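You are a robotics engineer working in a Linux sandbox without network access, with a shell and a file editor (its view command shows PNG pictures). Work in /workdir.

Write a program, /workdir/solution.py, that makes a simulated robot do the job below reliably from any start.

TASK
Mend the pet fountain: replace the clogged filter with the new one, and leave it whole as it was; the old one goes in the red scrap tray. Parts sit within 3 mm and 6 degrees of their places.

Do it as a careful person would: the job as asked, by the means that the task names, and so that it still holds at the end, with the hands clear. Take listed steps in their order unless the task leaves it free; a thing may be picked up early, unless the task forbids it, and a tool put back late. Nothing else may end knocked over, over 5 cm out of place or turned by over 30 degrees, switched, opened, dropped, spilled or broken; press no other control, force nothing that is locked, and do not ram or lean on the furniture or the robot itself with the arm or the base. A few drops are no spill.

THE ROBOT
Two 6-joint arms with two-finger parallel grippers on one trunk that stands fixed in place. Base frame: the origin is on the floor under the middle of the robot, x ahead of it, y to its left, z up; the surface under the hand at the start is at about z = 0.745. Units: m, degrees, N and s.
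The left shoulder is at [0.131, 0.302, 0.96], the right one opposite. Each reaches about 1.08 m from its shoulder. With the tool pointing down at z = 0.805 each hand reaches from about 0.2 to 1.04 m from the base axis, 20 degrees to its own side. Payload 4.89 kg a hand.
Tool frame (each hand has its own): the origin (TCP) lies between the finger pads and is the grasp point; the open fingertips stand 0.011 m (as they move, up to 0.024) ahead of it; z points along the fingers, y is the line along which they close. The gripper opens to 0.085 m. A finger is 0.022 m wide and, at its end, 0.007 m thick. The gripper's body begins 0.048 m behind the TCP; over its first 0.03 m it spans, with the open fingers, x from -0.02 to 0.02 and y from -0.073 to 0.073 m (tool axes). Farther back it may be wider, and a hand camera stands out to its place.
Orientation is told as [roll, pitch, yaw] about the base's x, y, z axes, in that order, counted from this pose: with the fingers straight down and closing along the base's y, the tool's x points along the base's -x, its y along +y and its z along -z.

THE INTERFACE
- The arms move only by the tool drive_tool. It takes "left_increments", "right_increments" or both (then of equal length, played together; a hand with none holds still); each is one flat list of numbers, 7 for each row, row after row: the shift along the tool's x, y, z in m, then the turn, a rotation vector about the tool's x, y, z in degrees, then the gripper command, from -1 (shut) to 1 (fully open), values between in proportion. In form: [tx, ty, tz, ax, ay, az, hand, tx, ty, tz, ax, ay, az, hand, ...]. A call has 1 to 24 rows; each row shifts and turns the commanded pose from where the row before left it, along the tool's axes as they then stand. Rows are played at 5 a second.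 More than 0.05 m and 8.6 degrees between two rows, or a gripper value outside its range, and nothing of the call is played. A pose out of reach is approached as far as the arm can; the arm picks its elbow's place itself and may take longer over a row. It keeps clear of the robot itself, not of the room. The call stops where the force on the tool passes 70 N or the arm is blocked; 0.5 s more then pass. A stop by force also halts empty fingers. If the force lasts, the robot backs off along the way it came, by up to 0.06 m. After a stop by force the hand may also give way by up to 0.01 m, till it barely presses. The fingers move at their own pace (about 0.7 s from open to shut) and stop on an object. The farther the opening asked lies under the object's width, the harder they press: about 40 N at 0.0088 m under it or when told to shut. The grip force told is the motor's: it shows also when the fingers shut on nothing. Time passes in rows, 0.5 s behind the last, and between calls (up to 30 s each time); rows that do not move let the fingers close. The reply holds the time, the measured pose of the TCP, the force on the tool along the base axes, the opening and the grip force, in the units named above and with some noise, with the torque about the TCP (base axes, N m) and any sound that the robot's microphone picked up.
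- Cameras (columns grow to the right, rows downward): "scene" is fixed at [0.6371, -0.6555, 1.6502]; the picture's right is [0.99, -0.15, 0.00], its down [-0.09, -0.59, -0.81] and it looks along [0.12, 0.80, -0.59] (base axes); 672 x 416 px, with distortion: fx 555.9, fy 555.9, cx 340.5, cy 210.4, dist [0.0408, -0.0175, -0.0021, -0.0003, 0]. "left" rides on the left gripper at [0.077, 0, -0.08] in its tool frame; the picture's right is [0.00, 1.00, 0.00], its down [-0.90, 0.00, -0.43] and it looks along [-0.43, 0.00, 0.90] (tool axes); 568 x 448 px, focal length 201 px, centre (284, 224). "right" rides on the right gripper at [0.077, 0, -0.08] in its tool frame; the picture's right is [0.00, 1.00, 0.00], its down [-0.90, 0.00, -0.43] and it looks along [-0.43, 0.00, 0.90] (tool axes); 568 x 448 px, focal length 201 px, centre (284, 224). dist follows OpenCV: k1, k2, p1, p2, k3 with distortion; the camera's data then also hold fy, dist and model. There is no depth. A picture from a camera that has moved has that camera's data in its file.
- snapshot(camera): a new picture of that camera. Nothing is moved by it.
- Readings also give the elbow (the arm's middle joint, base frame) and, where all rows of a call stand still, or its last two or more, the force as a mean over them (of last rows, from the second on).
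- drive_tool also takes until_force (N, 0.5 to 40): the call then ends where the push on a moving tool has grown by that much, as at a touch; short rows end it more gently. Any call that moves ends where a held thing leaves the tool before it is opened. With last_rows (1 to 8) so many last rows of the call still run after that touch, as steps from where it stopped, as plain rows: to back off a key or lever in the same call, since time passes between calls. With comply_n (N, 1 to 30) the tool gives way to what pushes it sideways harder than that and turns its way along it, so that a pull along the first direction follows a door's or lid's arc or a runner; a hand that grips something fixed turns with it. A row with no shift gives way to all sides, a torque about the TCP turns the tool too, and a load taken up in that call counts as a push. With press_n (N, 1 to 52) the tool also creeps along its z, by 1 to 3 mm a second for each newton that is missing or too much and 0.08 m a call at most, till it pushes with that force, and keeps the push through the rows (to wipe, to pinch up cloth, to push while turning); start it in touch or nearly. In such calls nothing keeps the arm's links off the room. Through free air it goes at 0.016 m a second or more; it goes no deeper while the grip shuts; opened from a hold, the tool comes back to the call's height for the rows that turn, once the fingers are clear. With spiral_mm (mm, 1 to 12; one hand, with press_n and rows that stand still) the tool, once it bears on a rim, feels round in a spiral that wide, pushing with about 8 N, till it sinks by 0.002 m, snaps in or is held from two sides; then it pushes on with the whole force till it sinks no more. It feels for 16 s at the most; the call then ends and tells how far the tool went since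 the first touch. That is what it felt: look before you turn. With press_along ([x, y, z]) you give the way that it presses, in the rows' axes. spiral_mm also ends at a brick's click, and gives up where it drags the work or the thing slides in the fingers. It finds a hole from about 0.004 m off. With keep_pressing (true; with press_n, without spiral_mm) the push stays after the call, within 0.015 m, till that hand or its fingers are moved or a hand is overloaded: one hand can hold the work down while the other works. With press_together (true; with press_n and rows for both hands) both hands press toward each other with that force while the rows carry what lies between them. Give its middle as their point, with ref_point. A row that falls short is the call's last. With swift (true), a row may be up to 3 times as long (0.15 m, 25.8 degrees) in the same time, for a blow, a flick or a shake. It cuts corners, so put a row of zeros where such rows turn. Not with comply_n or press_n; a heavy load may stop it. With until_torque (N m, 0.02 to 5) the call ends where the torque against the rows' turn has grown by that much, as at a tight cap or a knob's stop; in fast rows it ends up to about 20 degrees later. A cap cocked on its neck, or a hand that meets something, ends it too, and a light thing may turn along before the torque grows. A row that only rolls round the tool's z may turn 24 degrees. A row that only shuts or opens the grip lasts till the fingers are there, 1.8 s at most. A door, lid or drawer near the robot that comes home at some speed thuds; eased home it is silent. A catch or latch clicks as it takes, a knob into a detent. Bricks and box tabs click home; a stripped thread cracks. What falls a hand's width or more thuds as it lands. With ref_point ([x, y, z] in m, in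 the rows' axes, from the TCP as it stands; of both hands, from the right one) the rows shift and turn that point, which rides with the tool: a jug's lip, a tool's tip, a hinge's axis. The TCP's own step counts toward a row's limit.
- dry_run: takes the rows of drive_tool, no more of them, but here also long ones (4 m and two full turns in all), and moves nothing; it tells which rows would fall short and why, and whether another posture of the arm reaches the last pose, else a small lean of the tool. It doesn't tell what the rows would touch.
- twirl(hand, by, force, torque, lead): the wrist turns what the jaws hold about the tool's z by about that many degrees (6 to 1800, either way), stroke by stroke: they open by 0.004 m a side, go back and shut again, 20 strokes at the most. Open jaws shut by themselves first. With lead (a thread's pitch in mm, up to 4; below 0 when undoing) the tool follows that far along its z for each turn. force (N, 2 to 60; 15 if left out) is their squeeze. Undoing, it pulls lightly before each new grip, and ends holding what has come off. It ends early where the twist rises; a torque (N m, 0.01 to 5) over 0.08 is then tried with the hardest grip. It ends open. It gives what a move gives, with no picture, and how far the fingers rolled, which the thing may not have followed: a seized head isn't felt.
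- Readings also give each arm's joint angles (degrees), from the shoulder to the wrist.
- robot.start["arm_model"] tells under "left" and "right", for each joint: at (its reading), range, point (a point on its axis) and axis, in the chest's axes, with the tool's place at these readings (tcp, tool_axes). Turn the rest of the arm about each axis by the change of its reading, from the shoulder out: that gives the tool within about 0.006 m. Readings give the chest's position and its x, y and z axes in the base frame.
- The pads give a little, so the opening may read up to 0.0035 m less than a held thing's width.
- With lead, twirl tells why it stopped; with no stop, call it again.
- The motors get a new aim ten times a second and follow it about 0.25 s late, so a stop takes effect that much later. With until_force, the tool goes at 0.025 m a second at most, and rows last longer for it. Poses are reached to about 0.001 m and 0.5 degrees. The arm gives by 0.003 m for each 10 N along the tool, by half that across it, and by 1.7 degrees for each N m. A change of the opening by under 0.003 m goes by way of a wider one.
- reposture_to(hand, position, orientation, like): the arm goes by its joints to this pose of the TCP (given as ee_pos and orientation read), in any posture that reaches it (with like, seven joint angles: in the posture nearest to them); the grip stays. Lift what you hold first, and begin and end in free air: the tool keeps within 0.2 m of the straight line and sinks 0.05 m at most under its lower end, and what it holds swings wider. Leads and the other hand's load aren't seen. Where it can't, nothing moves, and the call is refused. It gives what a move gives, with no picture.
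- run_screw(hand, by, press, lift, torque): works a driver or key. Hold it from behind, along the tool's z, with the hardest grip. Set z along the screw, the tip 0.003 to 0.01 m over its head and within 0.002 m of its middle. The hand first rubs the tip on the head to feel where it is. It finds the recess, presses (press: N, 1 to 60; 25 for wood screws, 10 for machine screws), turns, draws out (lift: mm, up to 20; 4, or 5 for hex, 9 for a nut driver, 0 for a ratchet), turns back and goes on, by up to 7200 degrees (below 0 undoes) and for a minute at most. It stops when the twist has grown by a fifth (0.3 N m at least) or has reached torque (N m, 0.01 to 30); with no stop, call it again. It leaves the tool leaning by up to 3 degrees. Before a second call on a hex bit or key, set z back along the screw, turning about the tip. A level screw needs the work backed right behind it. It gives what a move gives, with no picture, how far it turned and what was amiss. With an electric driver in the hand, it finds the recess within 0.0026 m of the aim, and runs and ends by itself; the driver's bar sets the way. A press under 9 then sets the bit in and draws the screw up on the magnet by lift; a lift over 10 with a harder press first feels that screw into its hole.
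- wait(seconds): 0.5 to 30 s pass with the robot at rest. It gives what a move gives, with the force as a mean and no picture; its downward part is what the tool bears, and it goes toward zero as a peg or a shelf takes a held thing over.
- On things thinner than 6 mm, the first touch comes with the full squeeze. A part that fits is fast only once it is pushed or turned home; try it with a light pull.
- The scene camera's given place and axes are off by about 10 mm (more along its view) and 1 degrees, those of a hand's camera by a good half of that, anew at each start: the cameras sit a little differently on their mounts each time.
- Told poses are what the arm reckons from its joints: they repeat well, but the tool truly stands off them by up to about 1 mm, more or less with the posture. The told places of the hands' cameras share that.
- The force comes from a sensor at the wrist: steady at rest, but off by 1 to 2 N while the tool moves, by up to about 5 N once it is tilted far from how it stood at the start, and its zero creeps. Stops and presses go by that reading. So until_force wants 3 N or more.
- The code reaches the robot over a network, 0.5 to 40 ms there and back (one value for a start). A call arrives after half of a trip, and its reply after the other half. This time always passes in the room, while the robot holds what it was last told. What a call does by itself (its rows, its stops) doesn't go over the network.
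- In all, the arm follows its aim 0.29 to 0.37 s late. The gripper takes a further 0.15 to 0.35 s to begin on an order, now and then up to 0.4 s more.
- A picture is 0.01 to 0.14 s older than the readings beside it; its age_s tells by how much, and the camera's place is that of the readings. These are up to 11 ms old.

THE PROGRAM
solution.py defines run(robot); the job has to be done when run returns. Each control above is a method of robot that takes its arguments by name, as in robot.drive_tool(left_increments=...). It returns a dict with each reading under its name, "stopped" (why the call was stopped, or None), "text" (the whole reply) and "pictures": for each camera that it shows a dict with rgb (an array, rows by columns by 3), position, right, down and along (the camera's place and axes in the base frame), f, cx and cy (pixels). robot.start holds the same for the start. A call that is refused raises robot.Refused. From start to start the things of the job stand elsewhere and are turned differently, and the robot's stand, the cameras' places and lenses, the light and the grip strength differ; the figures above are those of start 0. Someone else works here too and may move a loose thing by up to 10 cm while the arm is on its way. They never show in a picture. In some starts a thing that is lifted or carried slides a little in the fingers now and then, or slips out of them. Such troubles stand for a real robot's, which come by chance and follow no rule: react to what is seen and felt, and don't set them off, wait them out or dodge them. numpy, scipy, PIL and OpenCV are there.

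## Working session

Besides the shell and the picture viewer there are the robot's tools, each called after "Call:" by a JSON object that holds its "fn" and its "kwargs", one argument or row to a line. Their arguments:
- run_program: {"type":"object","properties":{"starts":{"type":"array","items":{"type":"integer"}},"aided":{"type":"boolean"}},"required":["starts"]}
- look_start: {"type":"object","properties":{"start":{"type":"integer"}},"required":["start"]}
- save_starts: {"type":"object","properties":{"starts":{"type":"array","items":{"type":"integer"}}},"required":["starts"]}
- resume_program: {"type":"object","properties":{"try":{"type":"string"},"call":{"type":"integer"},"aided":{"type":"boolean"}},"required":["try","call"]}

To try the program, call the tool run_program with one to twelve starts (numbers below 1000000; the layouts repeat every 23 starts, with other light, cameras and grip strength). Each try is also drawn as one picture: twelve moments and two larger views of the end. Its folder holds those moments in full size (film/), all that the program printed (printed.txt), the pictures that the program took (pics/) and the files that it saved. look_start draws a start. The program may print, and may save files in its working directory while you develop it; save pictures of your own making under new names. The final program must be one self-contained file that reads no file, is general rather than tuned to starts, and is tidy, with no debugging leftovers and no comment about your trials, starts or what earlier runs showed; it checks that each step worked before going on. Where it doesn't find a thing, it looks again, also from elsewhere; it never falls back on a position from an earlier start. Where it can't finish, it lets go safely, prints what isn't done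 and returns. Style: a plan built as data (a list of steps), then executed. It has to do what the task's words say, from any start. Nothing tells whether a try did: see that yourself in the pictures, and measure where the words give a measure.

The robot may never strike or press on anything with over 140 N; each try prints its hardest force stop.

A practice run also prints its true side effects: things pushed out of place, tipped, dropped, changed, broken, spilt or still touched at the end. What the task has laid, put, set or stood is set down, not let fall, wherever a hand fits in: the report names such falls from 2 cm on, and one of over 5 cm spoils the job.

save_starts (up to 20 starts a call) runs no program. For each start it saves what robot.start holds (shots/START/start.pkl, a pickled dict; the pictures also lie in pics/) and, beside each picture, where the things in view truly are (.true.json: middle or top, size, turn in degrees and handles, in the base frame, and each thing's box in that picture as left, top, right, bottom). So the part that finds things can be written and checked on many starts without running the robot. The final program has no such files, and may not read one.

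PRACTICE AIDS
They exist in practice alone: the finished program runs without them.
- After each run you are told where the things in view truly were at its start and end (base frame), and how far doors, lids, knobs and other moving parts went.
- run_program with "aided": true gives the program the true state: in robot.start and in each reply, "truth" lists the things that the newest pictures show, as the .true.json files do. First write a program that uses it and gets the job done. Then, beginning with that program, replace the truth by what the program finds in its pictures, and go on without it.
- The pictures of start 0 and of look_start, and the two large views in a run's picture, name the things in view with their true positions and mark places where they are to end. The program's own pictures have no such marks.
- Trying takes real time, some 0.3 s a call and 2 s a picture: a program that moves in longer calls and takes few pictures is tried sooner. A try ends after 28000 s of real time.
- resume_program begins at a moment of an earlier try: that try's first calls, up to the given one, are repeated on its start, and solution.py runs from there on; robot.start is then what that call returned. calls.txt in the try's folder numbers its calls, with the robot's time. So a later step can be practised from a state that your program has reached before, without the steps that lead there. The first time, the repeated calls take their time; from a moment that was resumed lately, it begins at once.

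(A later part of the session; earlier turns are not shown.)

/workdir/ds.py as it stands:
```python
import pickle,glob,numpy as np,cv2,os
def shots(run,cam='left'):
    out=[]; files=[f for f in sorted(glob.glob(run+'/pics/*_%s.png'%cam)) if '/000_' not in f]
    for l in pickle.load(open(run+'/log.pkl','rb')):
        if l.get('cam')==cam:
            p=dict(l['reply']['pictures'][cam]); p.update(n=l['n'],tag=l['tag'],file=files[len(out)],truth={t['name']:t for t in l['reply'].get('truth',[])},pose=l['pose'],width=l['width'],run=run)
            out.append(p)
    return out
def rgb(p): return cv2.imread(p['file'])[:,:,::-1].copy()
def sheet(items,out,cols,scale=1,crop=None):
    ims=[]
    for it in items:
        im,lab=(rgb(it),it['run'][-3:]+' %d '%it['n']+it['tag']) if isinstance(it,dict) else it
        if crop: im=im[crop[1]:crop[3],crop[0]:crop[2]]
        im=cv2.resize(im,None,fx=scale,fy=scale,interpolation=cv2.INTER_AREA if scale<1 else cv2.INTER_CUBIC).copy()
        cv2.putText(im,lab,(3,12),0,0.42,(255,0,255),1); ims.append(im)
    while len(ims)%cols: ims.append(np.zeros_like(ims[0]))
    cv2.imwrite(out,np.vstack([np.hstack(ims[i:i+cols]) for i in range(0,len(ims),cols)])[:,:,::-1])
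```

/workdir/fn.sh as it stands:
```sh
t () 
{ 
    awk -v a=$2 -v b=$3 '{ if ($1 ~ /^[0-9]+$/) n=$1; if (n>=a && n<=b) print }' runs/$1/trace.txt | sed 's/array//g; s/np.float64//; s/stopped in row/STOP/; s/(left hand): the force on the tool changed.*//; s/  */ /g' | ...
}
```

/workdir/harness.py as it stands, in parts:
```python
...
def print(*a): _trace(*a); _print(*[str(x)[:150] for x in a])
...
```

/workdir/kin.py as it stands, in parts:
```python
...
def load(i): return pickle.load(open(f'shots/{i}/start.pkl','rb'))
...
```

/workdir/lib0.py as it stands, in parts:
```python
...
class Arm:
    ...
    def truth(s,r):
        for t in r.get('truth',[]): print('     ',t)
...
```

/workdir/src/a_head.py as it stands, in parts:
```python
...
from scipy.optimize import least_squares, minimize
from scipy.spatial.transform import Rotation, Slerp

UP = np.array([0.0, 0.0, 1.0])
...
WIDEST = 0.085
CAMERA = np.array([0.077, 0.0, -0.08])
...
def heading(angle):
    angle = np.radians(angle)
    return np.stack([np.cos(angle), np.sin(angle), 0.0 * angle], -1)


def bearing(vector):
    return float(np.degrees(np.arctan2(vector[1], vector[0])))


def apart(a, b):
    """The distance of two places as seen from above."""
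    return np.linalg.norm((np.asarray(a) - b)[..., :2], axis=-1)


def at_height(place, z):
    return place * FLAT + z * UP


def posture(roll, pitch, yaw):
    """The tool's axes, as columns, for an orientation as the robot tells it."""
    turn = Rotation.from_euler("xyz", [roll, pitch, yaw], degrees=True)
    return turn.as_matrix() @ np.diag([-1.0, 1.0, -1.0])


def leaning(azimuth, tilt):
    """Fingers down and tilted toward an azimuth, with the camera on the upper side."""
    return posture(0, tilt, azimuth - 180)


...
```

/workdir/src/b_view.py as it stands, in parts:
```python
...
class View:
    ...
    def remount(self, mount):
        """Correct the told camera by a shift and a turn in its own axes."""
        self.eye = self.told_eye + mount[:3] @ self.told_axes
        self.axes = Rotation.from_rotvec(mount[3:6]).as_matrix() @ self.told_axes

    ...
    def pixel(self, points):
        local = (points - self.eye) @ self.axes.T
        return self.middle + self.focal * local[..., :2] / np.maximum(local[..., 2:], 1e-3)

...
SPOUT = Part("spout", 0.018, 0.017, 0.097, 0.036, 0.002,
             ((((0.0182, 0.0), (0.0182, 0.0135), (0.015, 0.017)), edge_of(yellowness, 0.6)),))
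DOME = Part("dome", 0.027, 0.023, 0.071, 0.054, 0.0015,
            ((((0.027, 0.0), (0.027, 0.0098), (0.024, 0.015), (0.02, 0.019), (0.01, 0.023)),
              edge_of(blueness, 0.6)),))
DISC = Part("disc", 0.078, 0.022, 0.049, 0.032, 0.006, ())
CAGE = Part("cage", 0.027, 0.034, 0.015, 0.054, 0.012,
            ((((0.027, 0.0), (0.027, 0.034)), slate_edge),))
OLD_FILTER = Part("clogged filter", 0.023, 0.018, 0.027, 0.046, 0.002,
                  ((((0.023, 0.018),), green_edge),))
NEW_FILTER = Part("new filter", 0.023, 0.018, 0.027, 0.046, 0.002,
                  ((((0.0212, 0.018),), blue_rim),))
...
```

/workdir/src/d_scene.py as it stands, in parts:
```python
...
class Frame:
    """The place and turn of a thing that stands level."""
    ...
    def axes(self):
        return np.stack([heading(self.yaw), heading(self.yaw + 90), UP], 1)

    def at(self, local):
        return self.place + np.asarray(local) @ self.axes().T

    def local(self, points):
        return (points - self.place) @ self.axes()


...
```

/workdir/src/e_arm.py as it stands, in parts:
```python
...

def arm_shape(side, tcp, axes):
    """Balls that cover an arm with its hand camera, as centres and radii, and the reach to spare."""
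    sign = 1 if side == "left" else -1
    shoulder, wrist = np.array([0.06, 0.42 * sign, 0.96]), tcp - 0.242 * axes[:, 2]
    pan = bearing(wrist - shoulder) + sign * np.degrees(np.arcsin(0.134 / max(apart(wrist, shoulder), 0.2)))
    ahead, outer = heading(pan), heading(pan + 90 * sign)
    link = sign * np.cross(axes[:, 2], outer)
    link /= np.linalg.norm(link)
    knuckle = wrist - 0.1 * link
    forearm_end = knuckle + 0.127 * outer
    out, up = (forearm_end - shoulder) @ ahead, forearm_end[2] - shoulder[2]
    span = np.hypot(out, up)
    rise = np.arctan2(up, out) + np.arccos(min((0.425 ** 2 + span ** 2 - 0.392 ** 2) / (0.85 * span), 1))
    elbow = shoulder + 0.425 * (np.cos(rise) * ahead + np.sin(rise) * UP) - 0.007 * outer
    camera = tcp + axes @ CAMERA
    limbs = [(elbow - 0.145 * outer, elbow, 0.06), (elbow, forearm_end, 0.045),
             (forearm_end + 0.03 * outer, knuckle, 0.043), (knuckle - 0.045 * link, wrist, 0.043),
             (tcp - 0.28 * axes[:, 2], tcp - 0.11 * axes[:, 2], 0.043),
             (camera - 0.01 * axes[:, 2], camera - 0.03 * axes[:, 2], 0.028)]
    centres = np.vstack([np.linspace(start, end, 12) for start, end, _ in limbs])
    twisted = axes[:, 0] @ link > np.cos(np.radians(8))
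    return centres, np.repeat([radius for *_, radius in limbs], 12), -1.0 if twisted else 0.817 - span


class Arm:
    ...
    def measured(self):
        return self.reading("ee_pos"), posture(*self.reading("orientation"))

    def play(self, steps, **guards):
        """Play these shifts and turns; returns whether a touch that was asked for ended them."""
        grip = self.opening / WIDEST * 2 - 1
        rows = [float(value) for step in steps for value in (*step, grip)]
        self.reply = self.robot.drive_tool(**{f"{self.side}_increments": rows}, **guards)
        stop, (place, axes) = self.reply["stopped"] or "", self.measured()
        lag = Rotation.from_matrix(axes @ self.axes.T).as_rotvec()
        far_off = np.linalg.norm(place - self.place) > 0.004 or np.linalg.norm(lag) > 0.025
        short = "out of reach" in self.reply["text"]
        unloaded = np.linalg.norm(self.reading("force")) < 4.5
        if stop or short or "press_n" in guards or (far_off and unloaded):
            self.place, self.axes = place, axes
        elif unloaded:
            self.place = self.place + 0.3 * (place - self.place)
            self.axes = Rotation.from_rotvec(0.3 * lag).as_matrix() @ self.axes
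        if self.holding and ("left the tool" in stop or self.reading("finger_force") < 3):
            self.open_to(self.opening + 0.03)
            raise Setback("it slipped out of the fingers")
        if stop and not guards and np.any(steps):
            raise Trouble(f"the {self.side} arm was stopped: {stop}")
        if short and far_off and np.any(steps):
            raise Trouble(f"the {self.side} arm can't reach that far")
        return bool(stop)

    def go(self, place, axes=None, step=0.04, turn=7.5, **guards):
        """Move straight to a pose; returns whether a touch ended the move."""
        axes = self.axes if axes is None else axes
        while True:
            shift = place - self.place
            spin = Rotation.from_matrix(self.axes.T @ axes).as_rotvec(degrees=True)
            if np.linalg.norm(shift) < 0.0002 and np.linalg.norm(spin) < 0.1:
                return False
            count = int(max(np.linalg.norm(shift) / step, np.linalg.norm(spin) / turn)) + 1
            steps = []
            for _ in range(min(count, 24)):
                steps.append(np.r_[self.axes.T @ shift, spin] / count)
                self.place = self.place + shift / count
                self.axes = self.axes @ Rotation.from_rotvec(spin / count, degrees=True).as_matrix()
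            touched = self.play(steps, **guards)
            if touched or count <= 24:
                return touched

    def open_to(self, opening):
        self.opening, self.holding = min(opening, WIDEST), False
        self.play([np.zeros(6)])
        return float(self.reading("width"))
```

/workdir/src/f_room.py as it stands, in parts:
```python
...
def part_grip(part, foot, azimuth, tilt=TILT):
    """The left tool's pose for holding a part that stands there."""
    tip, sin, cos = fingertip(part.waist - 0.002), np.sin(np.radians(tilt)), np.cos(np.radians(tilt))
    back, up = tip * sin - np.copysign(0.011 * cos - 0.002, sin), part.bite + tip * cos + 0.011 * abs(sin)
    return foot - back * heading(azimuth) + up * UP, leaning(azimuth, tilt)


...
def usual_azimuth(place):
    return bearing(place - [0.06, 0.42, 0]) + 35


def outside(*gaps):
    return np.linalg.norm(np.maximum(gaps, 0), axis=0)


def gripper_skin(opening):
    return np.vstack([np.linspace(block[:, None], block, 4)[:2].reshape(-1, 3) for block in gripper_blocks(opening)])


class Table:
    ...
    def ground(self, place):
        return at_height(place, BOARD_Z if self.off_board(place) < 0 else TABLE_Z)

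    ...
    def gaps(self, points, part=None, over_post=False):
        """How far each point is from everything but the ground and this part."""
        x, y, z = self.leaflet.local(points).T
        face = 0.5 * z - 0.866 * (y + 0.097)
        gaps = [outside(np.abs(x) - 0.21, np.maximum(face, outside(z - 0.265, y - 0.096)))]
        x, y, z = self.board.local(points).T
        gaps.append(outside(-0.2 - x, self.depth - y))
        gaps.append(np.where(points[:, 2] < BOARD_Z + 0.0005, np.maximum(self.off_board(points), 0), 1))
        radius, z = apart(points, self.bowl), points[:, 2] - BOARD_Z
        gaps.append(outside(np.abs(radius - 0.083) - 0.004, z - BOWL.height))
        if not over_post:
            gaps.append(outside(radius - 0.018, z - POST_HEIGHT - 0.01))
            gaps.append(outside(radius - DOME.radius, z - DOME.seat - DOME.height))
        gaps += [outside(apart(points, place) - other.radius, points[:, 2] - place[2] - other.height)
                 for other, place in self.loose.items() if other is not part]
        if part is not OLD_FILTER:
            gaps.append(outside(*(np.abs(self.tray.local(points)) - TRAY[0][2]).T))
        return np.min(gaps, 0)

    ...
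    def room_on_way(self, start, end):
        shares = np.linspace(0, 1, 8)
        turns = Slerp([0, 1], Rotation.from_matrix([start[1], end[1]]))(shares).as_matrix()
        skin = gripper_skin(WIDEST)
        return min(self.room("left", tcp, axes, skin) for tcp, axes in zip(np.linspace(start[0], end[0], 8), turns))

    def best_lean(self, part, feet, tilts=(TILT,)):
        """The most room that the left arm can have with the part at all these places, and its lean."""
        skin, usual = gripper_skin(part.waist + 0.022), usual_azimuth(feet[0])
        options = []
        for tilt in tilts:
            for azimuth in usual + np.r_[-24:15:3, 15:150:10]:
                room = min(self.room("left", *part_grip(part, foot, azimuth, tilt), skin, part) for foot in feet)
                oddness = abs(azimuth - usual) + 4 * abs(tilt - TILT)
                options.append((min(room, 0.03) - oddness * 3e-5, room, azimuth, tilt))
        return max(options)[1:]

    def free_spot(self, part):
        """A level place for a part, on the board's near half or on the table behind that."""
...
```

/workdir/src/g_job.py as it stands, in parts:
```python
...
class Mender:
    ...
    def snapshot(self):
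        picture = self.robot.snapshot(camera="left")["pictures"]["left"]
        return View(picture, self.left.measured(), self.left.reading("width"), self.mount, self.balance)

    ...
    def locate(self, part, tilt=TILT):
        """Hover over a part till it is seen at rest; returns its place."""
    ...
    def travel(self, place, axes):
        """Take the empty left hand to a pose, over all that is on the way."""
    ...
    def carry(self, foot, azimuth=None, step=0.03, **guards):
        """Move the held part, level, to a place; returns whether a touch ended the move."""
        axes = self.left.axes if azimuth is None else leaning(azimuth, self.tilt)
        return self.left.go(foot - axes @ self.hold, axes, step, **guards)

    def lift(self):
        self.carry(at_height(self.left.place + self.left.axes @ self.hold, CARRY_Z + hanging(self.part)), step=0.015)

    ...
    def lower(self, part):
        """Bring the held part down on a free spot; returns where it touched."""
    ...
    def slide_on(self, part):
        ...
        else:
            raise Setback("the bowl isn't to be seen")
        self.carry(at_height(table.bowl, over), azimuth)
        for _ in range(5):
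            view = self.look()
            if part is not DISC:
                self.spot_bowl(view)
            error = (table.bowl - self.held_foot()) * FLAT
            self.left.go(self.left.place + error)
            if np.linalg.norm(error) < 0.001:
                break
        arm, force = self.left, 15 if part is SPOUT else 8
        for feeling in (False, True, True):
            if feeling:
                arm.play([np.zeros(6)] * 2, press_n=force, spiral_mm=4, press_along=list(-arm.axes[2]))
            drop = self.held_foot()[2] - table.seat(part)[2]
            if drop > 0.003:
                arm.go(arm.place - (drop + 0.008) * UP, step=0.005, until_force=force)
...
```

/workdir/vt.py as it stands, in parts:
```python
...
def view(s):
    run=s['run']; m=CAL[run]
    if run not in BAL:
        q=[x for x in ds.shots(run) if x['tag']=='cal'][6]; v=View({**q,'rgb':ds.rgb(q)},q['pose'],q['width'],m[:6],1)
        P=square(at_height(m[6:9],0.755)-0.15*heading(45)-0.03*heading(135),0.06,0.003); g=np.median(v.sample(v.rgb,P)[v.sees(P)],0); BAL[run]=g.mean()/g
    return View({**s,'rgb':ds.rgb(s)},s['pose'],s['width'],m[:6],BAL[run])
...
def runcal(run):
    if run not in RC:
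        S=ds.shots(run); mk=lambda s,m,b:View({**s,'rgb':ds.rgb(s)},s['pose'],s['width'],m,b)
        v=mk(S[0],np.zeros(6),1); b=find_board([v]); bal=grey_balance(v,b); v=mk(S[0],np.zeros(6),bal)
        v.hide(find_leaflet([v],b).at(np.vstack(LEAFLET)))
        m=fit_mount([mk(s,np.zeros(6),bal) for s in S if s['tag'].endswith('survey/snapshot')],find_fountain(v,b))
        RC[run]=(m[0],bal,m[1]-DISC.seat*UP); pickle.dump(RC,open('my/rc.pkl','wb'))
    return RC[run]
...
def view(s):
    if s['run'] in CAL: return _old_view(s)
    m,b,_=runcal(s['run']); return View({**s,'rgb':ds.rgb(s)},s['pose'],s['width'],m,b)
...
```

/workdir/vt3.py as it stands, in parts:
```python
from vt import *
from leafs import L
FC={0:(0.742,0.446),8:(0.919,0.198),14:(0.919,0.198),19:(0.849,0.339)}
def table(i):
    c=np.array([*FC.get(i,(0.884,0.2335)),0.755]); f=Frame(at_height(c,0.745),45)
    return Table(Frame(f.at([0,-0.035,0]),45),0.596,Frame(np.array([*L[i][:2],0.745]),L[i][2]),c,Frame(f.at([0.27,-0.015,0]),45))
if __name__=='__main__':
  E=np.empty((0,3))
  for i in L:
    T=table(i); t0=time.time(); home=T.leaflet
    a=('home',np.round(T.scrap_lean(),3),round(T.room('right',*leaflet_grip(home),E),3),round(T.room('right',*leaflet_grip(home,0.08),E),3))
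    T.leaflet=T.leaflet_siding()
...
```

```bash
cd /workdir && python - <<'E'
import pickle,glob
for run in sorted(glob.glob('runs/022*')):
    L=pickle.load(open(run+'/log.pkl','rb')); print(run)
    for i,e in enumerate(L):
        r=e['reply']
        if e.get('side')=='left' and ('reach' in r['text'] or 'blocked' in r['text'] or 'leant' in r['text']):
            print(' ',e['n'],e['tag'],r['left_ee_pos'],r['left_orientation'],r['left_joint angles'],[l[:260] for l in r['text'].split('\n') if 'reach' in l or 'blocked' in l or 'leant' in l])
E
. ./fn.sh; t 022_start16 44 56
```

```text
runs/022_start0
  55 tumble(new) [0.5684, 0.3881, 0.8817] [3.3, 80.0, -153.2] [-1.5, 54.0, 0.0, 137.2, 270.5, 111.6, -175.4] ['left hand out of reach, approached as far as the arm can: row 12 (row 12: joint 4, 6 at its end (1 is at the shoulder); short by 0.002 m and 4.0 degrees)', 'the left forearm leant on something, up to 37 N', 'stopped in row 12 (left hand): the arm was blocked (forearm on something outside); the commanded pose is now the measured one']
runs/022_start10
  51 tumble(new)/carry [0.8356, -0.0154, 0.8981] [0.2, -28.0, -125.1] [13.6, 77.3, 0.0, 1.4, 67.9, 64.0, -113.8] ['left hand out of reach, approached as far as the arm can: row 1 (row 1: joint 3 at its end (1 is at the shoulder); short by 0.004 m and 2.0 degrees)']
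runs/022_start16
runs/022_start21
  95 tumble(spout)/photo(spout)/travel [0.5803, 0.3623, 0.916] [0.5, 30.4, -153.5] [-3.4, 8.9, 0.0, 131.7, 169.2, 100.9, -159.8] ['the left forearm leant on something, up to 25 N', 'stopped in row 3 (left hand): the arm was blocked; the commanded pose is now the measured one']
  96 withdraw/put_leaflet_back/slide_leaflet/spot_leaflet/overlook/travel [0.4625, 0.1873, 1.1999] [0.1, 32.2, -129.9] [29.1, -6.9, 0.0, 95.3, 95.3, 121.5, -102.8] ['the left forearm leant on something, up to 17 N']
runs/022_start5
  49 tumble(new)/carry [0.8852, 0.0485, 0.91] [0.2, 0.2, 175.1] [15.7, 74.8, 0.0, 3.4, 78.4, 89.8, -169.2] ['left hand out of reach, approached as far as the arm can: row 7 (row 7: joint 3 at its end (1 is at the shoulder); short by 0.027 m and 1.0 degrees)']
  51 withdraw/lower(new)/carry [0.8971, 0.0645, 0.8934] [0.2, 0.4, -176.5] [14.5, 75.5, 0.0, 4.6, 80.5, 89.9, -162.0] ['left hand out of reach, approached as far as the arm can: row 2 (row 2: joint 3 at its end (1 is at the shoulder); short by 0.008 m and 3.0 degrees)']
runs/022_start6
  51 tumble(new)/carry [0.7732, 0.0652, 0.8982] [0.1, -27.9, -172.4] [13.7, 74.2, 0.0, 4.0, 51.9, 80.1, -160.9] ['left hand out of reach, approached as far as the arm can: row 1 (row 1: joint 3 at its end (1 is at the shoulder); short by 0.018 m and 2.0 degrees)']
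 44 72.1 l tumble(new)/pick(new) [0.6424, -0.0244, 0.8173] F [0.2, 0.8, -0.6] w 0.0684 0.1 
 sight new filter [ 0.64 -0.026 0.745] 0.015 -> None
Again: a, as the new filter has moved.
 46 73.5 l tumble(new)/pick(new)/locate(new)/travel [0.6424, -0.0237, 0.9145] F [0.8, 0.8, -1.3] w 0.0684 0.0 
 47 75.0 l tumble(new)/pick(new)/locate(new)/travel [0.6475, -0.0195, 0.9152] F [-0.3, 0.4, 0.5] w 0.0684 0.0 
 48 75.9 l tumble(new)/pick(new)/locate(new)/travel [0.6473, -0.0196, 0.8788] F [0.4, -0.5, 0.4] w 0.0684 0.1 
 sight new filter [ 0.64 -0.026 0.745] 0.02 -> (([ 0.6417, -0.0244, 0.747 ]), 0.85, 0.0)
 50 77.1 l tumble(new)/pick(new) [0.6487, -0.0188, 0.8149] F [0.3, -0.4, -0.3] w 0.0684 0.1 
 sight new filter [ 0.642 -0.024 0.745] 0.015 -> (([ 0.6398, -0.0271, 0.7437]), 0.65, 0.0)
 52 79.8 l tumble(new)/pick(new) [0.6466, -0.0215, 0.7692] F [0.5, 0.2, 0.3] w 0.0684 0.0 {'until_force': 6} 
 sight new filter [ 0.64 -0.027 0.745] 0.015 -> None
Again: a, as the new filter has moved.
 54 81.4 l tumble(new)/pick(new)/locate(new)/travel [0.6467, -0.0216, 0.9153] F [0.3, 0.5, -0.2] w 0.0684 0.0 
 55 82.9 l tumble(new)/pick(new)/locate(new)/travel [0.6424, -0.0255, 0.9155] F [0.9, 0.1, -1.2] w 0.0684 0.1 
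 56 83.8 l tumble(new)/pick(new)/locate(new)/travel [0.6428, -0.0256, 0.8821] F [0.9, 1.0, -1.0] w 0.0684 0.1 
 sight new filter [ 0.64 -0.027 0.745] 0.02 -> None
 sight new filter [ 0.64 -0.027 0.745] 0.13 -> None
```

View /workdir/runs/022_start21/film.png

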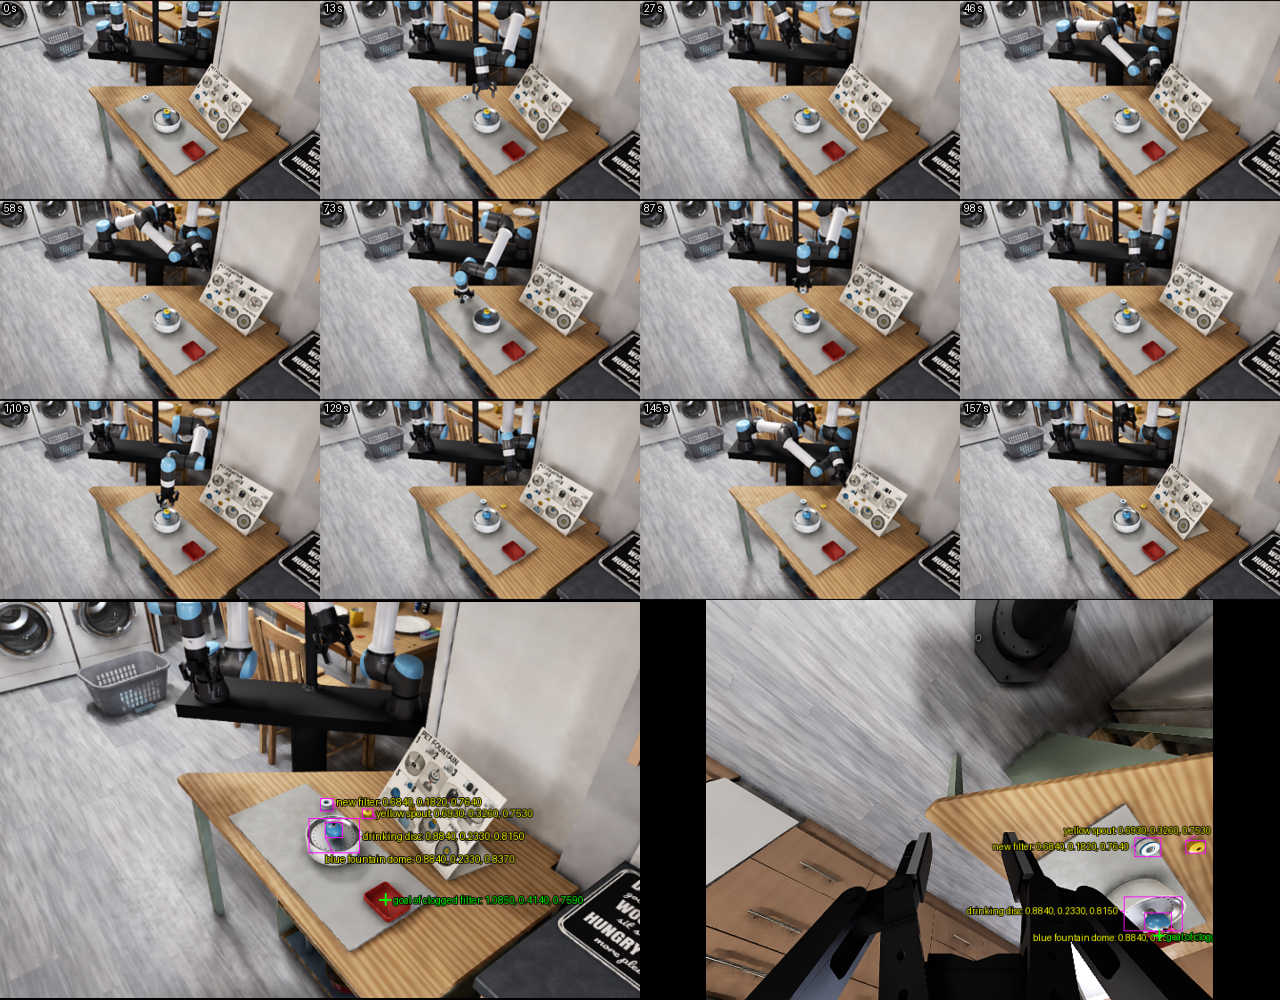

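```bash
cd /workdir && cat > c3.py <<'E'
from vt import *
run='runs/021_start21'; c=runcal(run)[2]; B=Frame(Frame(at_height(c,0.745),45).at([0,-0.035,0]),45)
ims=[]
S=ds.shots(run); print([ (s['n'],s['tag'][-25:]) for s in S[:14]])
for s in [S[0],S[-1]]+[s for s in S if 'lower(spout)' in s['tag']][:1]:
    v=view(s); im=ds.rgb(s)
    for u,col in ((-0.2,(255,0,0)),(-0.25,(0,255,0)),(-0.3,(0,0,255))):
        P=B.at(np.array([[u,0.6,z] for z in np.linspace(-0.745,0.5,30)])); P=P[(P-v.eye)@v.axes[2]>0.03]
        if len(P): cv2.polylines(im,[v.pixel(P).round().astype(np.int32)],False,col,1)
    ims.append((np.clip(im*1.3,0,255).astype(np.uint8),str(s['n'])))
ds.sheet(ims,'my/a.png',3)
L=pickle.load(open('runs/022_start21/log.pkl','rb'))
for run,n,c in (('022_start21',95,(0.884,0.233)),('022_start0',55,(0.742,0.446))):
    r=pickle.load(open(f'runs/{run}/log.pkl','rb'))[n]['reply']; B=Frame(Frame(np.array([*c,0.745]),45).at([0,-0.035,0]),45)
    C,R,_=arm_shape('left',np.array(r['left_ee_pos']),posture(*r['left_orientation']))
    print(r['left_elbow'],C[12].round(3),B.local(C[[0,12,15,18,21,23,24,35,36]]).round(3),r['left_force'])
E
python c3.py
```

```text
[(4, 'urvey/first_look/snapshot'), (6, 'survey/snapshot'), (8, 'survey/snapshot'), (10, 'survey/snapshot'), (12, 'survey/snapshot'), (14, 'survey/snapshot'), (16, 'survey/snapshot'), (18, 'survey/snapshot'), (20, 'survey/snapshot'), (22, 'survey/overlook/snapshot'), (24, 'survey/overlook/snapshot'), (26, 'leaflet/overlook/snapshot'), (29, 'leaflet/overlook/snapshot'), (39, 'leaflet/overlook/snapshot')]
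[0.1259, 0.4168, 1.38] [0.126 0.417 1.38 ] [[-0.502  0.593  0.635]
 [-0.406  0.701  0.635]
 [-0.355  0.656  0.552]
 [-0.304  0.611  0.47 ]
 [-0.254  0.565  0.387]
 [-0.22   0.535  0.332]
 [-0.2    0.558  0.332]
 [-0.304  0.44   0.332]
 [-0.334  0.467  0.31 ]] [-0.2, -0.2, -0.8]
[0.404, 0.4221, 1.2101] [0.404 0.422 1.21 ] [[-0.356  0.152  0.465]
 [-0.256  0.257  0.465]
 [-0.271  0.271  0.36 ]
 [-0.286  0.285  0.255]
 [-0.301  0.3    0.15 ]
 [-0.311  0.309  0.08 ]
 [-0.291  0.331  0.08 ]
 [-0.399  0.217  0.08 ]
 [-0.405  0.223  0.036]] [1.1, 2.3, -3.7]
```

View /workdir/my/a.png

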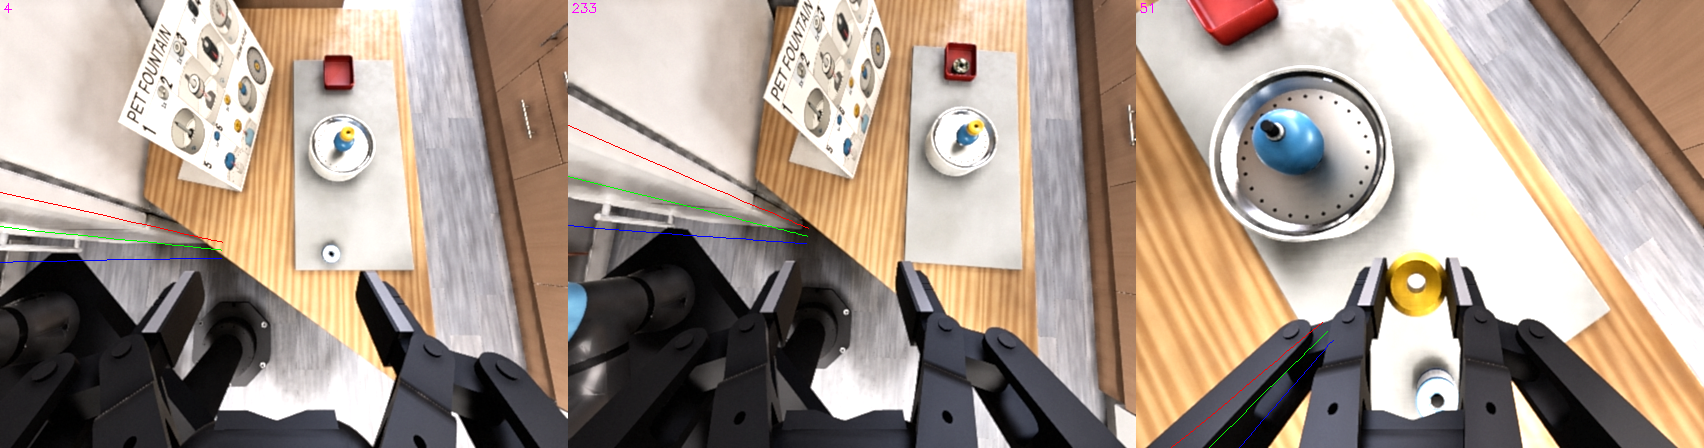

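```bash
cd /workdir && python - <<'E'
def sub(p,a,b):
    s=open(p).read(); assert a in s,(p,a); open(p,'w').write(s.replace(a,b))
sub('src/f_room.py','''        gaps.append(outside(-0.2 - x, self.depth - y))
''','''        gaps += [outside(-0.25 - x, self.depth - y), outside(-0.31 - x, self.depth + 0.03 - y)]
''')
sub('src/e_arm.py','''def arm_shape(side, tcp, axes):
    """Balls that cover an arm with its hand camera, as centres and radii, and the reach to spare."""
    sign = 1 if side == "left" else -1
    shoulder, wrist = np.array([0.06, 0.42 * sign, 0.96]), tcp - 0.242 * axes[:, 2]
    pan = bearing(wrist - shoulder) + sign * np.degrees(np.arcsin(0.134 / max(apart(wrist, shoulder), 0.2)))
''','''SHOULDERS = {"left": np.array([0.06, 0.42, 0.96]), "right": np.array([0.06, -0.42, 0.96])}
WRIST = 0.242


def arm_pan(side, tcp, axes):
    """The azimuth of the plane in which an arm bends."""
    reach = tcp - WRIST * axes[:, 2] - SHOULDERS[side]
    offset = np.degrees(np.arcsin(0.134 / max(np.hypot(*reach[:2]), 0.2)))
    return bearing(reach) + np.copysign(offset, SHOULDERS[side][1])


def lean_of(tcp, axes):
    """The left tool's azimuth, counted from the wrist's stop, and its tilt."""
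    stop = arm_pan("left", tcp, axes)
    azimuth = stop + (bearing(axes[:, 1]) + 90 - stop) % 360
    return azimuth, float(np.degrees(np.arctan2(axes[:, 2] @ heading(azimuth), -axes[2, 2])))


def way_between(start, end, count):
    """Poses of the left tool on a straight way that doesn't turn the wrist past its stop."""
    leans = np.linspace(lean_of(*start), lean_of(*end), count + 1)
    return [(tcp, leaning(*lean)) for tcp, lean in zip(np.linspace(start[0], end[0], count + 1), leans)][1:]


def arm_shape(side, tcp, axes):
    """Balls that cover an arm with its hand camera, as centres and radii, and the reach to spare."""
    shoulder, wrist, pan = SHOULDERS[side], tcp - WRIST * axes[:, 2], arm_pan(side, tcp, axes)
    sign = np.sign(shoulder[1])
''')
s=open('src/e_arm.py').read(); a=s.index('    def go('); b=s.index('    def open_to')
s=s[:a]+'''    def go(self, place, axes=None, step=0.04, turn=7.5, **guards):
        """Move straight to a pose; returns whether a touch ended the move."""
        goal = place, self.axes if axes is None else axes
        while True:
            start, distance = (self.place, self.axes), np.linalg.norm(place - self.place)
            if self.side == "left" and axes is not None:
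                angle = np.hypot(*np.subtract(lean_of(*goal), lean_of(*start)))
                count = int(max(distance / step, angle / turn)) + 1
                poses = way_between(start, goal, count)
            else:
                spin = Rotation.from_matrix(self.axes.T @ goal[1]).as_rotvec()
                count = int(max(distance / step, np.degrees(np.linalg.norm(spin)) / turn)) + 1
                poses = [(self.place + share * (place - self.place), self.axes @ turned(share * spin))
                         for share in np.linspace(0, 1, count + 1)[1:]]
            steps = []
            for tcp, after in poses[:24]:
                spin = Rotation.from_matrix(self.axes.T @ after).as_rotvec(degrees=True)
                steps.append(np.r_[self.axes.T @ (tcp - self.place), spin])
                self.place, self.axes = tcp, after
            touched = self.play(steps, **guards)
            if touched or count <= 24:
                return touched

'''+s[b:]
s=s.replace("Rotation.from_rotvec(0.3 * lag).as_matrix()","turned(0.3 * lag)").replace("step=0.04, turn=7.5","step=0.04, turn=7.0")
open('src/e_arm.py','w').write(s)
sub('src/a_head.py','''def posture(''','''def turned(vector):
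    """The matrix of a rotation vector in radians."""
    return Rotation.from_rotvec(vector).as_matrix()


def posture(''')
sub('src/a_head.py','import Rotation, Slerp','import Rotation')
sub('src/b_view.py','Rotation.from_rotvec(mount[3:6]).as_matrix()','turned(mount[3:6])')
s=open('src/f_room.py').read(); a=s.index('        shares = np.linspace(0, 1, 8)'); b=s.index('    def best_lean')
s=s[:a]+'''        skin = gripper_skin(WIDEST)
        return min(self.room("left", *pose, skin) for pose in [start] + way_between(start, end, 8))

'''+s[b:]
s=s.replace("np.r_[-24:15:3, 15:150:10]","np.r_[-21:15:3, 15:150:10]").replace("place - [0.06, 0.42, 0]",'place - SHOULDERS["left"]')
open('src/f_room.py','w').write(s)
sub('src/g_job.py','''        axes = self.left.axes if azimuth is None else leaning(azimuth, self.tilt)
        return self.left.go(foot - axes @ self.hold, axes, step, **guards)
''','''        if azimuth is None:
            return self.left.go(foot - self.left.axes @ self.hold, None, step, **guards)
        axes = leaning(azimuth, self.tilt)
        return self.left.go(foot - axes @ self.hold, axes, step, **guards)
''')
sub('src/g_job.py','''            self.left.go(self.left.place + error)
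            if np.linalg.norm(error) < 0.001:''','''            if np.linalg.norm(error) > 0.0003:
                self.left.go(self.left.place + error)
            if np.linalg.norm(error) < 0.001:''')
E
cat > x_fall.py <<'E'


# ---- experiment: drop parts in odd poses and photograph them
TN={SPOUT:'yellow spout',DOME:'blue fountain dome',DISC:'drinking disc',CAGE:'filter cage',OLD_FILTER:'clogged filter',NEW_FILTER:'new filter'}
RNG=np.random.default_rng()
def photo(m,part):
    t=m.robot.truth[TN[part]]; c=np.array(t['centre']); az=usual_azimuth(c); ax=leaning(az,30)
    m.left.opening=WIDEST
    for a,b in ((0,0),(-0.06,0.09),(-0.06,-0.09),(0.07,0)):
        eye=c+0.2*UP+a*heading(az)+b*heading(az+90)
        if m.table.room('left',eye-ax@CAMERA,ax,gripper_skin(WIDEST))>0.01: m.travel(eye-ax@CAMERA,ax); m.snapshot()
        c=np.array(m.robot.truth[TN[part]]['centre'])
    t=m.robot.truth[TN[part]]; print(part.name,t['centre'],t['tilt'])
    m.table.loose[part]=m.table.ground(c)
def tumble(m,part):
    T=m.table; arm=m.left; foot=m.locate(part); arm.opening=part.waist+0.022
    for t0 in (-35,-25,-15,0):
        room,az,_=max((T.room('left',*part_grip(part,foot,a,t0),gripper_skin(arm.opening),part),a,t0) for a in usual_azimuth(foot)+np.arange(100,200,15))
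        if room>0.005: break
    m.travel(*part_grip(part,foot+0.13*UP,az,t0))
    if arm.go(*part_grip(part,foot,az,t0),step=0.005,until_force=6): print('touch',part.name,t0)
    tcp,ax=arm.measured(); arm.open_to(part.waist-0.009); arm.holding=True; m.part=part; m.tilt=t0; m.hold=ax.T@(foot-tcp); T.loose[part]=foot
    m.lift(); m.carry(at_height(foot,0.92))
    spot=T.free_spot(part); az=usual_azimuth(spot)+RNG.uniform(0,30)
    t1=RNG.uniform(55,68); ax=leaning(az,t1); arm.go(at_height(spot,0.92)-ax@m.hold,ax)
    z=RNG.uniform(0.8,0.87)
    while T.room('left',at_height(spot,z)-ax@m.hold,ax,gripper_skin(WIDEST),part)<0.02 and z<0.9: z+=0.01
    arm.go(at_height(spot,z)-ax@m.hold,ax)
    arm.open_to(WIDEST); arm.go(arm.place+0.08*UP); print(t0,round(t1),round(z,2))
    photo(m,part)
def cage_off(m):
    if CAGE not in m.table.loose and m.table.loose[DISC][2]<0.77: tumble(m,CAGE)
PLAN=[PLAN[0],PLAN[1],PLAN[2],('a',tumble,NEW_FILTER),('a',tumble,SPOUT),('a',tumble,DOME),PLAN[5],('c',cage_off),('a',lambda m: m.table.loose[DISC][2]>0.77 or CAGE in m.table.loose or 1/0),('a',tumble,OLD_FILTER)]
E
python vt3.py | cut -c1-110 | awk 'NR==1||NR==2||NR==9||NR==19'; ./build.sh dev x_fall.py
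```

```text
0 home [ 0.033 31.183 30.   ] -0.187 0.051 siding [0.05  0.461 0.   ] [ 0.033 31.183 30.   ] -0.238 2.2
1 home [-0.015 25.247 42.   ] 0.043 0.082 siding [0.15  0.461 0.   ] [ 0.034 22.247 30.   ] 0.043 2.1
8 home [-0.045 17.51  33.   ] 0.043 0.087 siding [0.17  0.461 0.   ] [ 0.017 20.51  42.   ] 0.043 2.0
19 home [ 0.017 38.138 36.   ] 0.043 0.102 siding [0.05  0.461 0.   ] [ 0.037 29.138 30.   ] 0.043 2.1
1420 solution.py
```

Call:
{"fn": "run_program", "kwargs": {
  "starts": [5,6,16,21,0,10],
  "aided": true
}}

```text
start 5: the program ran to its end; ended at 87 s after 75 calls; force stops 0; side effects: none; picture: runs/023_start5/film.png
truly, at the start (base frame, m): new filter middle [0.778, -0.073, 0.764], turned -173.0 degrees; drinking disc middle [0.884, 0.234, 0.815], turned 45.0 degrees; blue fountain dome middle [0.884, 0.234, 0.837], turned 45.0 degrees; yellow spout middle [0.884, 0.234, 0.86], turned 45.0 degrees; pet scrap top [1.085, 0.414, 0.759], turned 45.0 degrees
truly, at the end (base frame, m): new filter middle [0.778, -0.073, 0.764], turned -173.0 degrees; drinking disc middle [0.884, 0.234, 0.815], turned 45.0 degrees; blue fountain dome middle [0.884, 0.234, 0.837], turned 45.0 degrees; yellow spout middle [0.884, 0.234, 0.86], turned 45.0 degrees; pet scrap top [1.085, 0.414, 0.759], turned 45.0 degrees
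Again: survey the table and calibrate the camera, as the camera couldn't be calibrated.
Again: survey the table and calibrate the camera, as the camera couldn't be calibrated.
Again: survey the table and calibrate the camera, as the camera couldn't be calibrated.
Again: survey the table and calibrate the camera, as the camera couldn't be calibrated.
Again: survey the table and calibrate the camera, as the camera couldn't be calibrated.
Again: survey the table and calibrate the camera, as the camera couldn't be calibrated.
Stopped, as 6 tries have failed. Not done: survey the table and calibrate the camera; slide the leaflet out of the arm's way; find the new filter; a;

start 6: the program ran to its end; ended at 83 s after 67 calls; force stops 0; side effects: none; picture: runs/023_start6/film.png
truly, at the start (base frame, m): new filter middle [0.766, 0.063, 0.764], turned 59.0 degrees; drinking disc middle [0.884, 0.234, 0.815], turned 45.0 degrees; blue fountain dome middle [0.884, 0.234, 0.837], turned 45.0 degrees; yellow spout middle [0.884, 0.234, 0.86], turned 45.0 degrees; pet scrap top [1.085, 0.414, 0.759], turned 45.0 degrees
truly, at the end (base frame, m): new filter middle [0.766, 0.063, 0.764], turned 59.0 degrees; drinking disc middle [0.884, 0.234, 0.815], turned 45.0 degrees; blue fountain dome middle [0.884, 0.234, 0.837], turned 45.0 degrees; yellow spout middle [0.884, 0.234, 0.86], turned 45.0 degrees; pet scrap top [1.085, 0.414, 0.759], turned 45.0 degrees
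Again: survey the table and calibrate the camera, as the camera couldn't be calibrated.
Again: survey the table and calibrate the camera, as the camera couldn't be calibrated.
Again: survey the table and calibrate the camera, as the camera couldn't be calibrated.
Again: survey the table and calibrate the camera, as the camera couldn't be calibrated.
Again: survey the table and calibrate the camera, as the camera couldn't be calibrated.
Again: survey the table and calibrate the camera, as the camera couldn't be calibrated.
Stopped, as 6 tries have failed. Not done: survey the table and calibrate the camera; slide the leaflet out of the arm's way; find the new filter; a;

start 16: the program ran to its end; ended at 245 s after 136 calls; force stops 0; side effects: none; picture: runs/023_start16/film.png
truly, at the start (base frame, m): new filter middle [0.641, -0.026, 0.754], turned -72.0 degrees; drinking disc middle [0.884, 0.234, 0.815], turned 45.0 degrees; blue fountain dome middle [0.884, 0.234, 0.837], turned 45.0 degrees; yellow spout middle [0.884, 0.234, 0.86], turned 45.0 degrees; pet scrap top [1.085, 0.414, 0.759], turned 45.0 degrees
truly, at the end (base frame, m): new filter middle [0.693, 0.163, 0.764], turned 95.0 degrees; drinking disc middle [0.795, 0.039, 0.8], turned 30.0 degrees; blue fountain dome middle [0.63, 0.247, 0.757], turned 25.0 degrees; yellow spout middle [0.759, 0.35, 0.754], turned -127.0 degrees; clogged filter middle [0.963, 0.094, 0.764], turned -7.0 degrees; pet scrap top [1.085, 0.414, 0.759], turned 45.0 degrees; grey pet board middle [0.909, 0.209, 0.75], turned 45.0 degrees; pet fountain bowl middle [0.884, 0.234, 0.807], turned 45.0 degrees; red scrap tray middle [1.085, 0.414, 0.766], turned 45.0 degrees
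-35 63 0.84
new filter [0.693, 0.163, 0.764] 180
-35 65 0.84
spout [0.759, 0.35, 0.754] 0
-35 66 0.83
dome [0.63, 0.247, 0.757] 180
Stopped, as the left arm can't reach that far. Not done: a.

start 21: the program ran to its end; ended at 296 s after 177 calls; force stops 0; side effects: none; picture: runs/023_start21/film.png
truly, at the start (base frame, m): new filter middle [0.66, 0.052, 0.764], turned 64.0 degrees; drinking disc middle [0.884, 0.233, 0.815], turned 45.0 degrees; blue fountain dome middle [0.884, 0.233, 0.837], turned 45.0 degrees; yellow spout middle [0.884, 0.233, 0.86], turned 45.0 degrees; pet scrap top [1.085, 0.414, 0.759], turned 45.0 degrees
truly, at the end (base frame, m): filter cage middle [0.655, 0.249, 0.762], turned -126.0 degrees; new filter middle [0.725, 0.179, 0.778], turned -51.0 degrees; drinking disc middle [0.772, 0.035, 0.766], turned 26.0 degrees; blue fountain dome middle [0.689, 0.306, 0.757], turned -13.0 degrees; yellow spout middle [0.786, 0.387, 0.753], turned 21.0 degrees; clogged filter middle [0.928, 0.075, 0.764], turned 4.0 degrees; pet scrap top [1.085, 0.414, 0.759], turned 45.0 degrees; grey pet board middle [0.909, 0.209, 0.75], turned 45.0 degrees; pet fountain bowl middle [0.883, 0.238, 0.807], turned 45.0 degrees; red scrap tray middle [1.085, 0.414, 0.766], turned 45.0 degrees
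Again: survey the table and calibrate the camera, as the camera couldn't be calibrated.
Again: survey the table and calibrate the camera, as the camera couldn't be calibrated.
-35 56 0.87
new filter [0.725, 0.179, 0.778] 90
-35 66 0.86
spout [0.786, 0.387, 0.753] 180
-35 66 0.84
dome [0.688, 0.305, 0.757] 180
-35 60 0.82
cage [0.655, 0.249, 0.762] 0
Stopped, as the left arm can't reach that far. Not done: a.

start 0: the program ran to its end; ended at 181 s after 113 calls; force stops 0; side effects: none; picture: runs/023_start0/film.png
truly, at the start (base frame, m): new filter middle [0.508, 0.173, 0.754], turned -21.0 degrees; drinking disc middle [0.742, 0.446, 0.815], turned 45.0 degrees; blue fountain dome middle [0.742, 0.446, 0.837], turned 45.0 degrees; yellow spout middle [0.742, 0.446, 0.86], turned 45.0 degrees; pet scrap top [0.944, 0.626, 0.759], turned 45.0 degrees; pet fountain leaflet middle [0.591, 0.775, 0.878], turned 55.0 degrees; pet fountain bowl middle [0.742, 0.446, 0.807], turned 45.0 degrees; grey pet board middle [0.767, 0.421, 0.75], turned 45.0 degrees
truly, at the end (base frame, m): new filter middle [0.611, 0.421, 0.764], turned 169.0 degrees; drinking disc middle [0.742, 0.446, 0.815], turned 45.0 degrees; blue fountain dome middle [0.378, 0.356, 0.756], turned -151.0 degrees; yellow spout middle [0.561, 0.37, 0.763], turned -84.0 degrees; pet scrap top [0.944, 0.626, 0.759], turned 45.0 degrees
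-35 67 0.85
new filter [0.611, 0.421, 0.764] 0
-35 63 0.85
spout [0.561, 0.37, 0.763] 0
-35 58 0.86
Stopped, as the left arm can't reach that far. Not done: a; take off the disc; c; a; a.

start 10: the program ran to its end; ended at 81 s after 59 calls; force stops 0; side effects: none; picture: runs/023_start10/film.png
truly, at the start (base frame, m): new filter middle [0.829, -0.027, 0.764], turned -26.0 degrees; drinking disc middle [0.884, 0.234, 0.815], turned 45.0 degrees; blue fountain dome middle [0.884, 0.234, 0.837], turned 45.0 degrees; yellow spout middle [0.884, 0.234, 0.86], turned 45.0 degrees; pet scrap top [1.085, 0.414, 0.759], turned 45.0 degrees; pet fountain leaflet middle [0.69, 0.455, 0.878], turned 45.0 degrees
truly, at the end (base frame, m): new filter middle [0.829, -0.027, 0.764], turned -26.0 degrees; drinking disc middle [0.884, 0.234, 0.815], turned 45.0 degrees; blue fountain dome middle [0.884, 0.234, 0.837], turned 45.0 degrees; yellow spout middle [0.884, 0.234, 0.86], turned 45.0 degrees; pet scrap top [1.085, 0.414, 0.759], turned 45.0 degrees
Again: survey the table and calibrate the camera, as the camera couldn't be calibrated.
Again: survey the table and calibrate the camera, as the camera couldn't be calibrated.
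Again: survey the table and calibrate the camera, as the camera couldn't be calibrated.
Again: survey the table and calibrate the camera, as the camera couldn't be calibrated.
Again: survey the table and calibrate the camera, as the camera couldn't be calibrated.
Again: survey the table and calibrate the camera, as the camera couldn't be calibrated.
Stopped, as 6 tries have failed. Not done: survey the table and calibrate the camera; slide the leaflet out of the arm's way; find the new filter; a;
```

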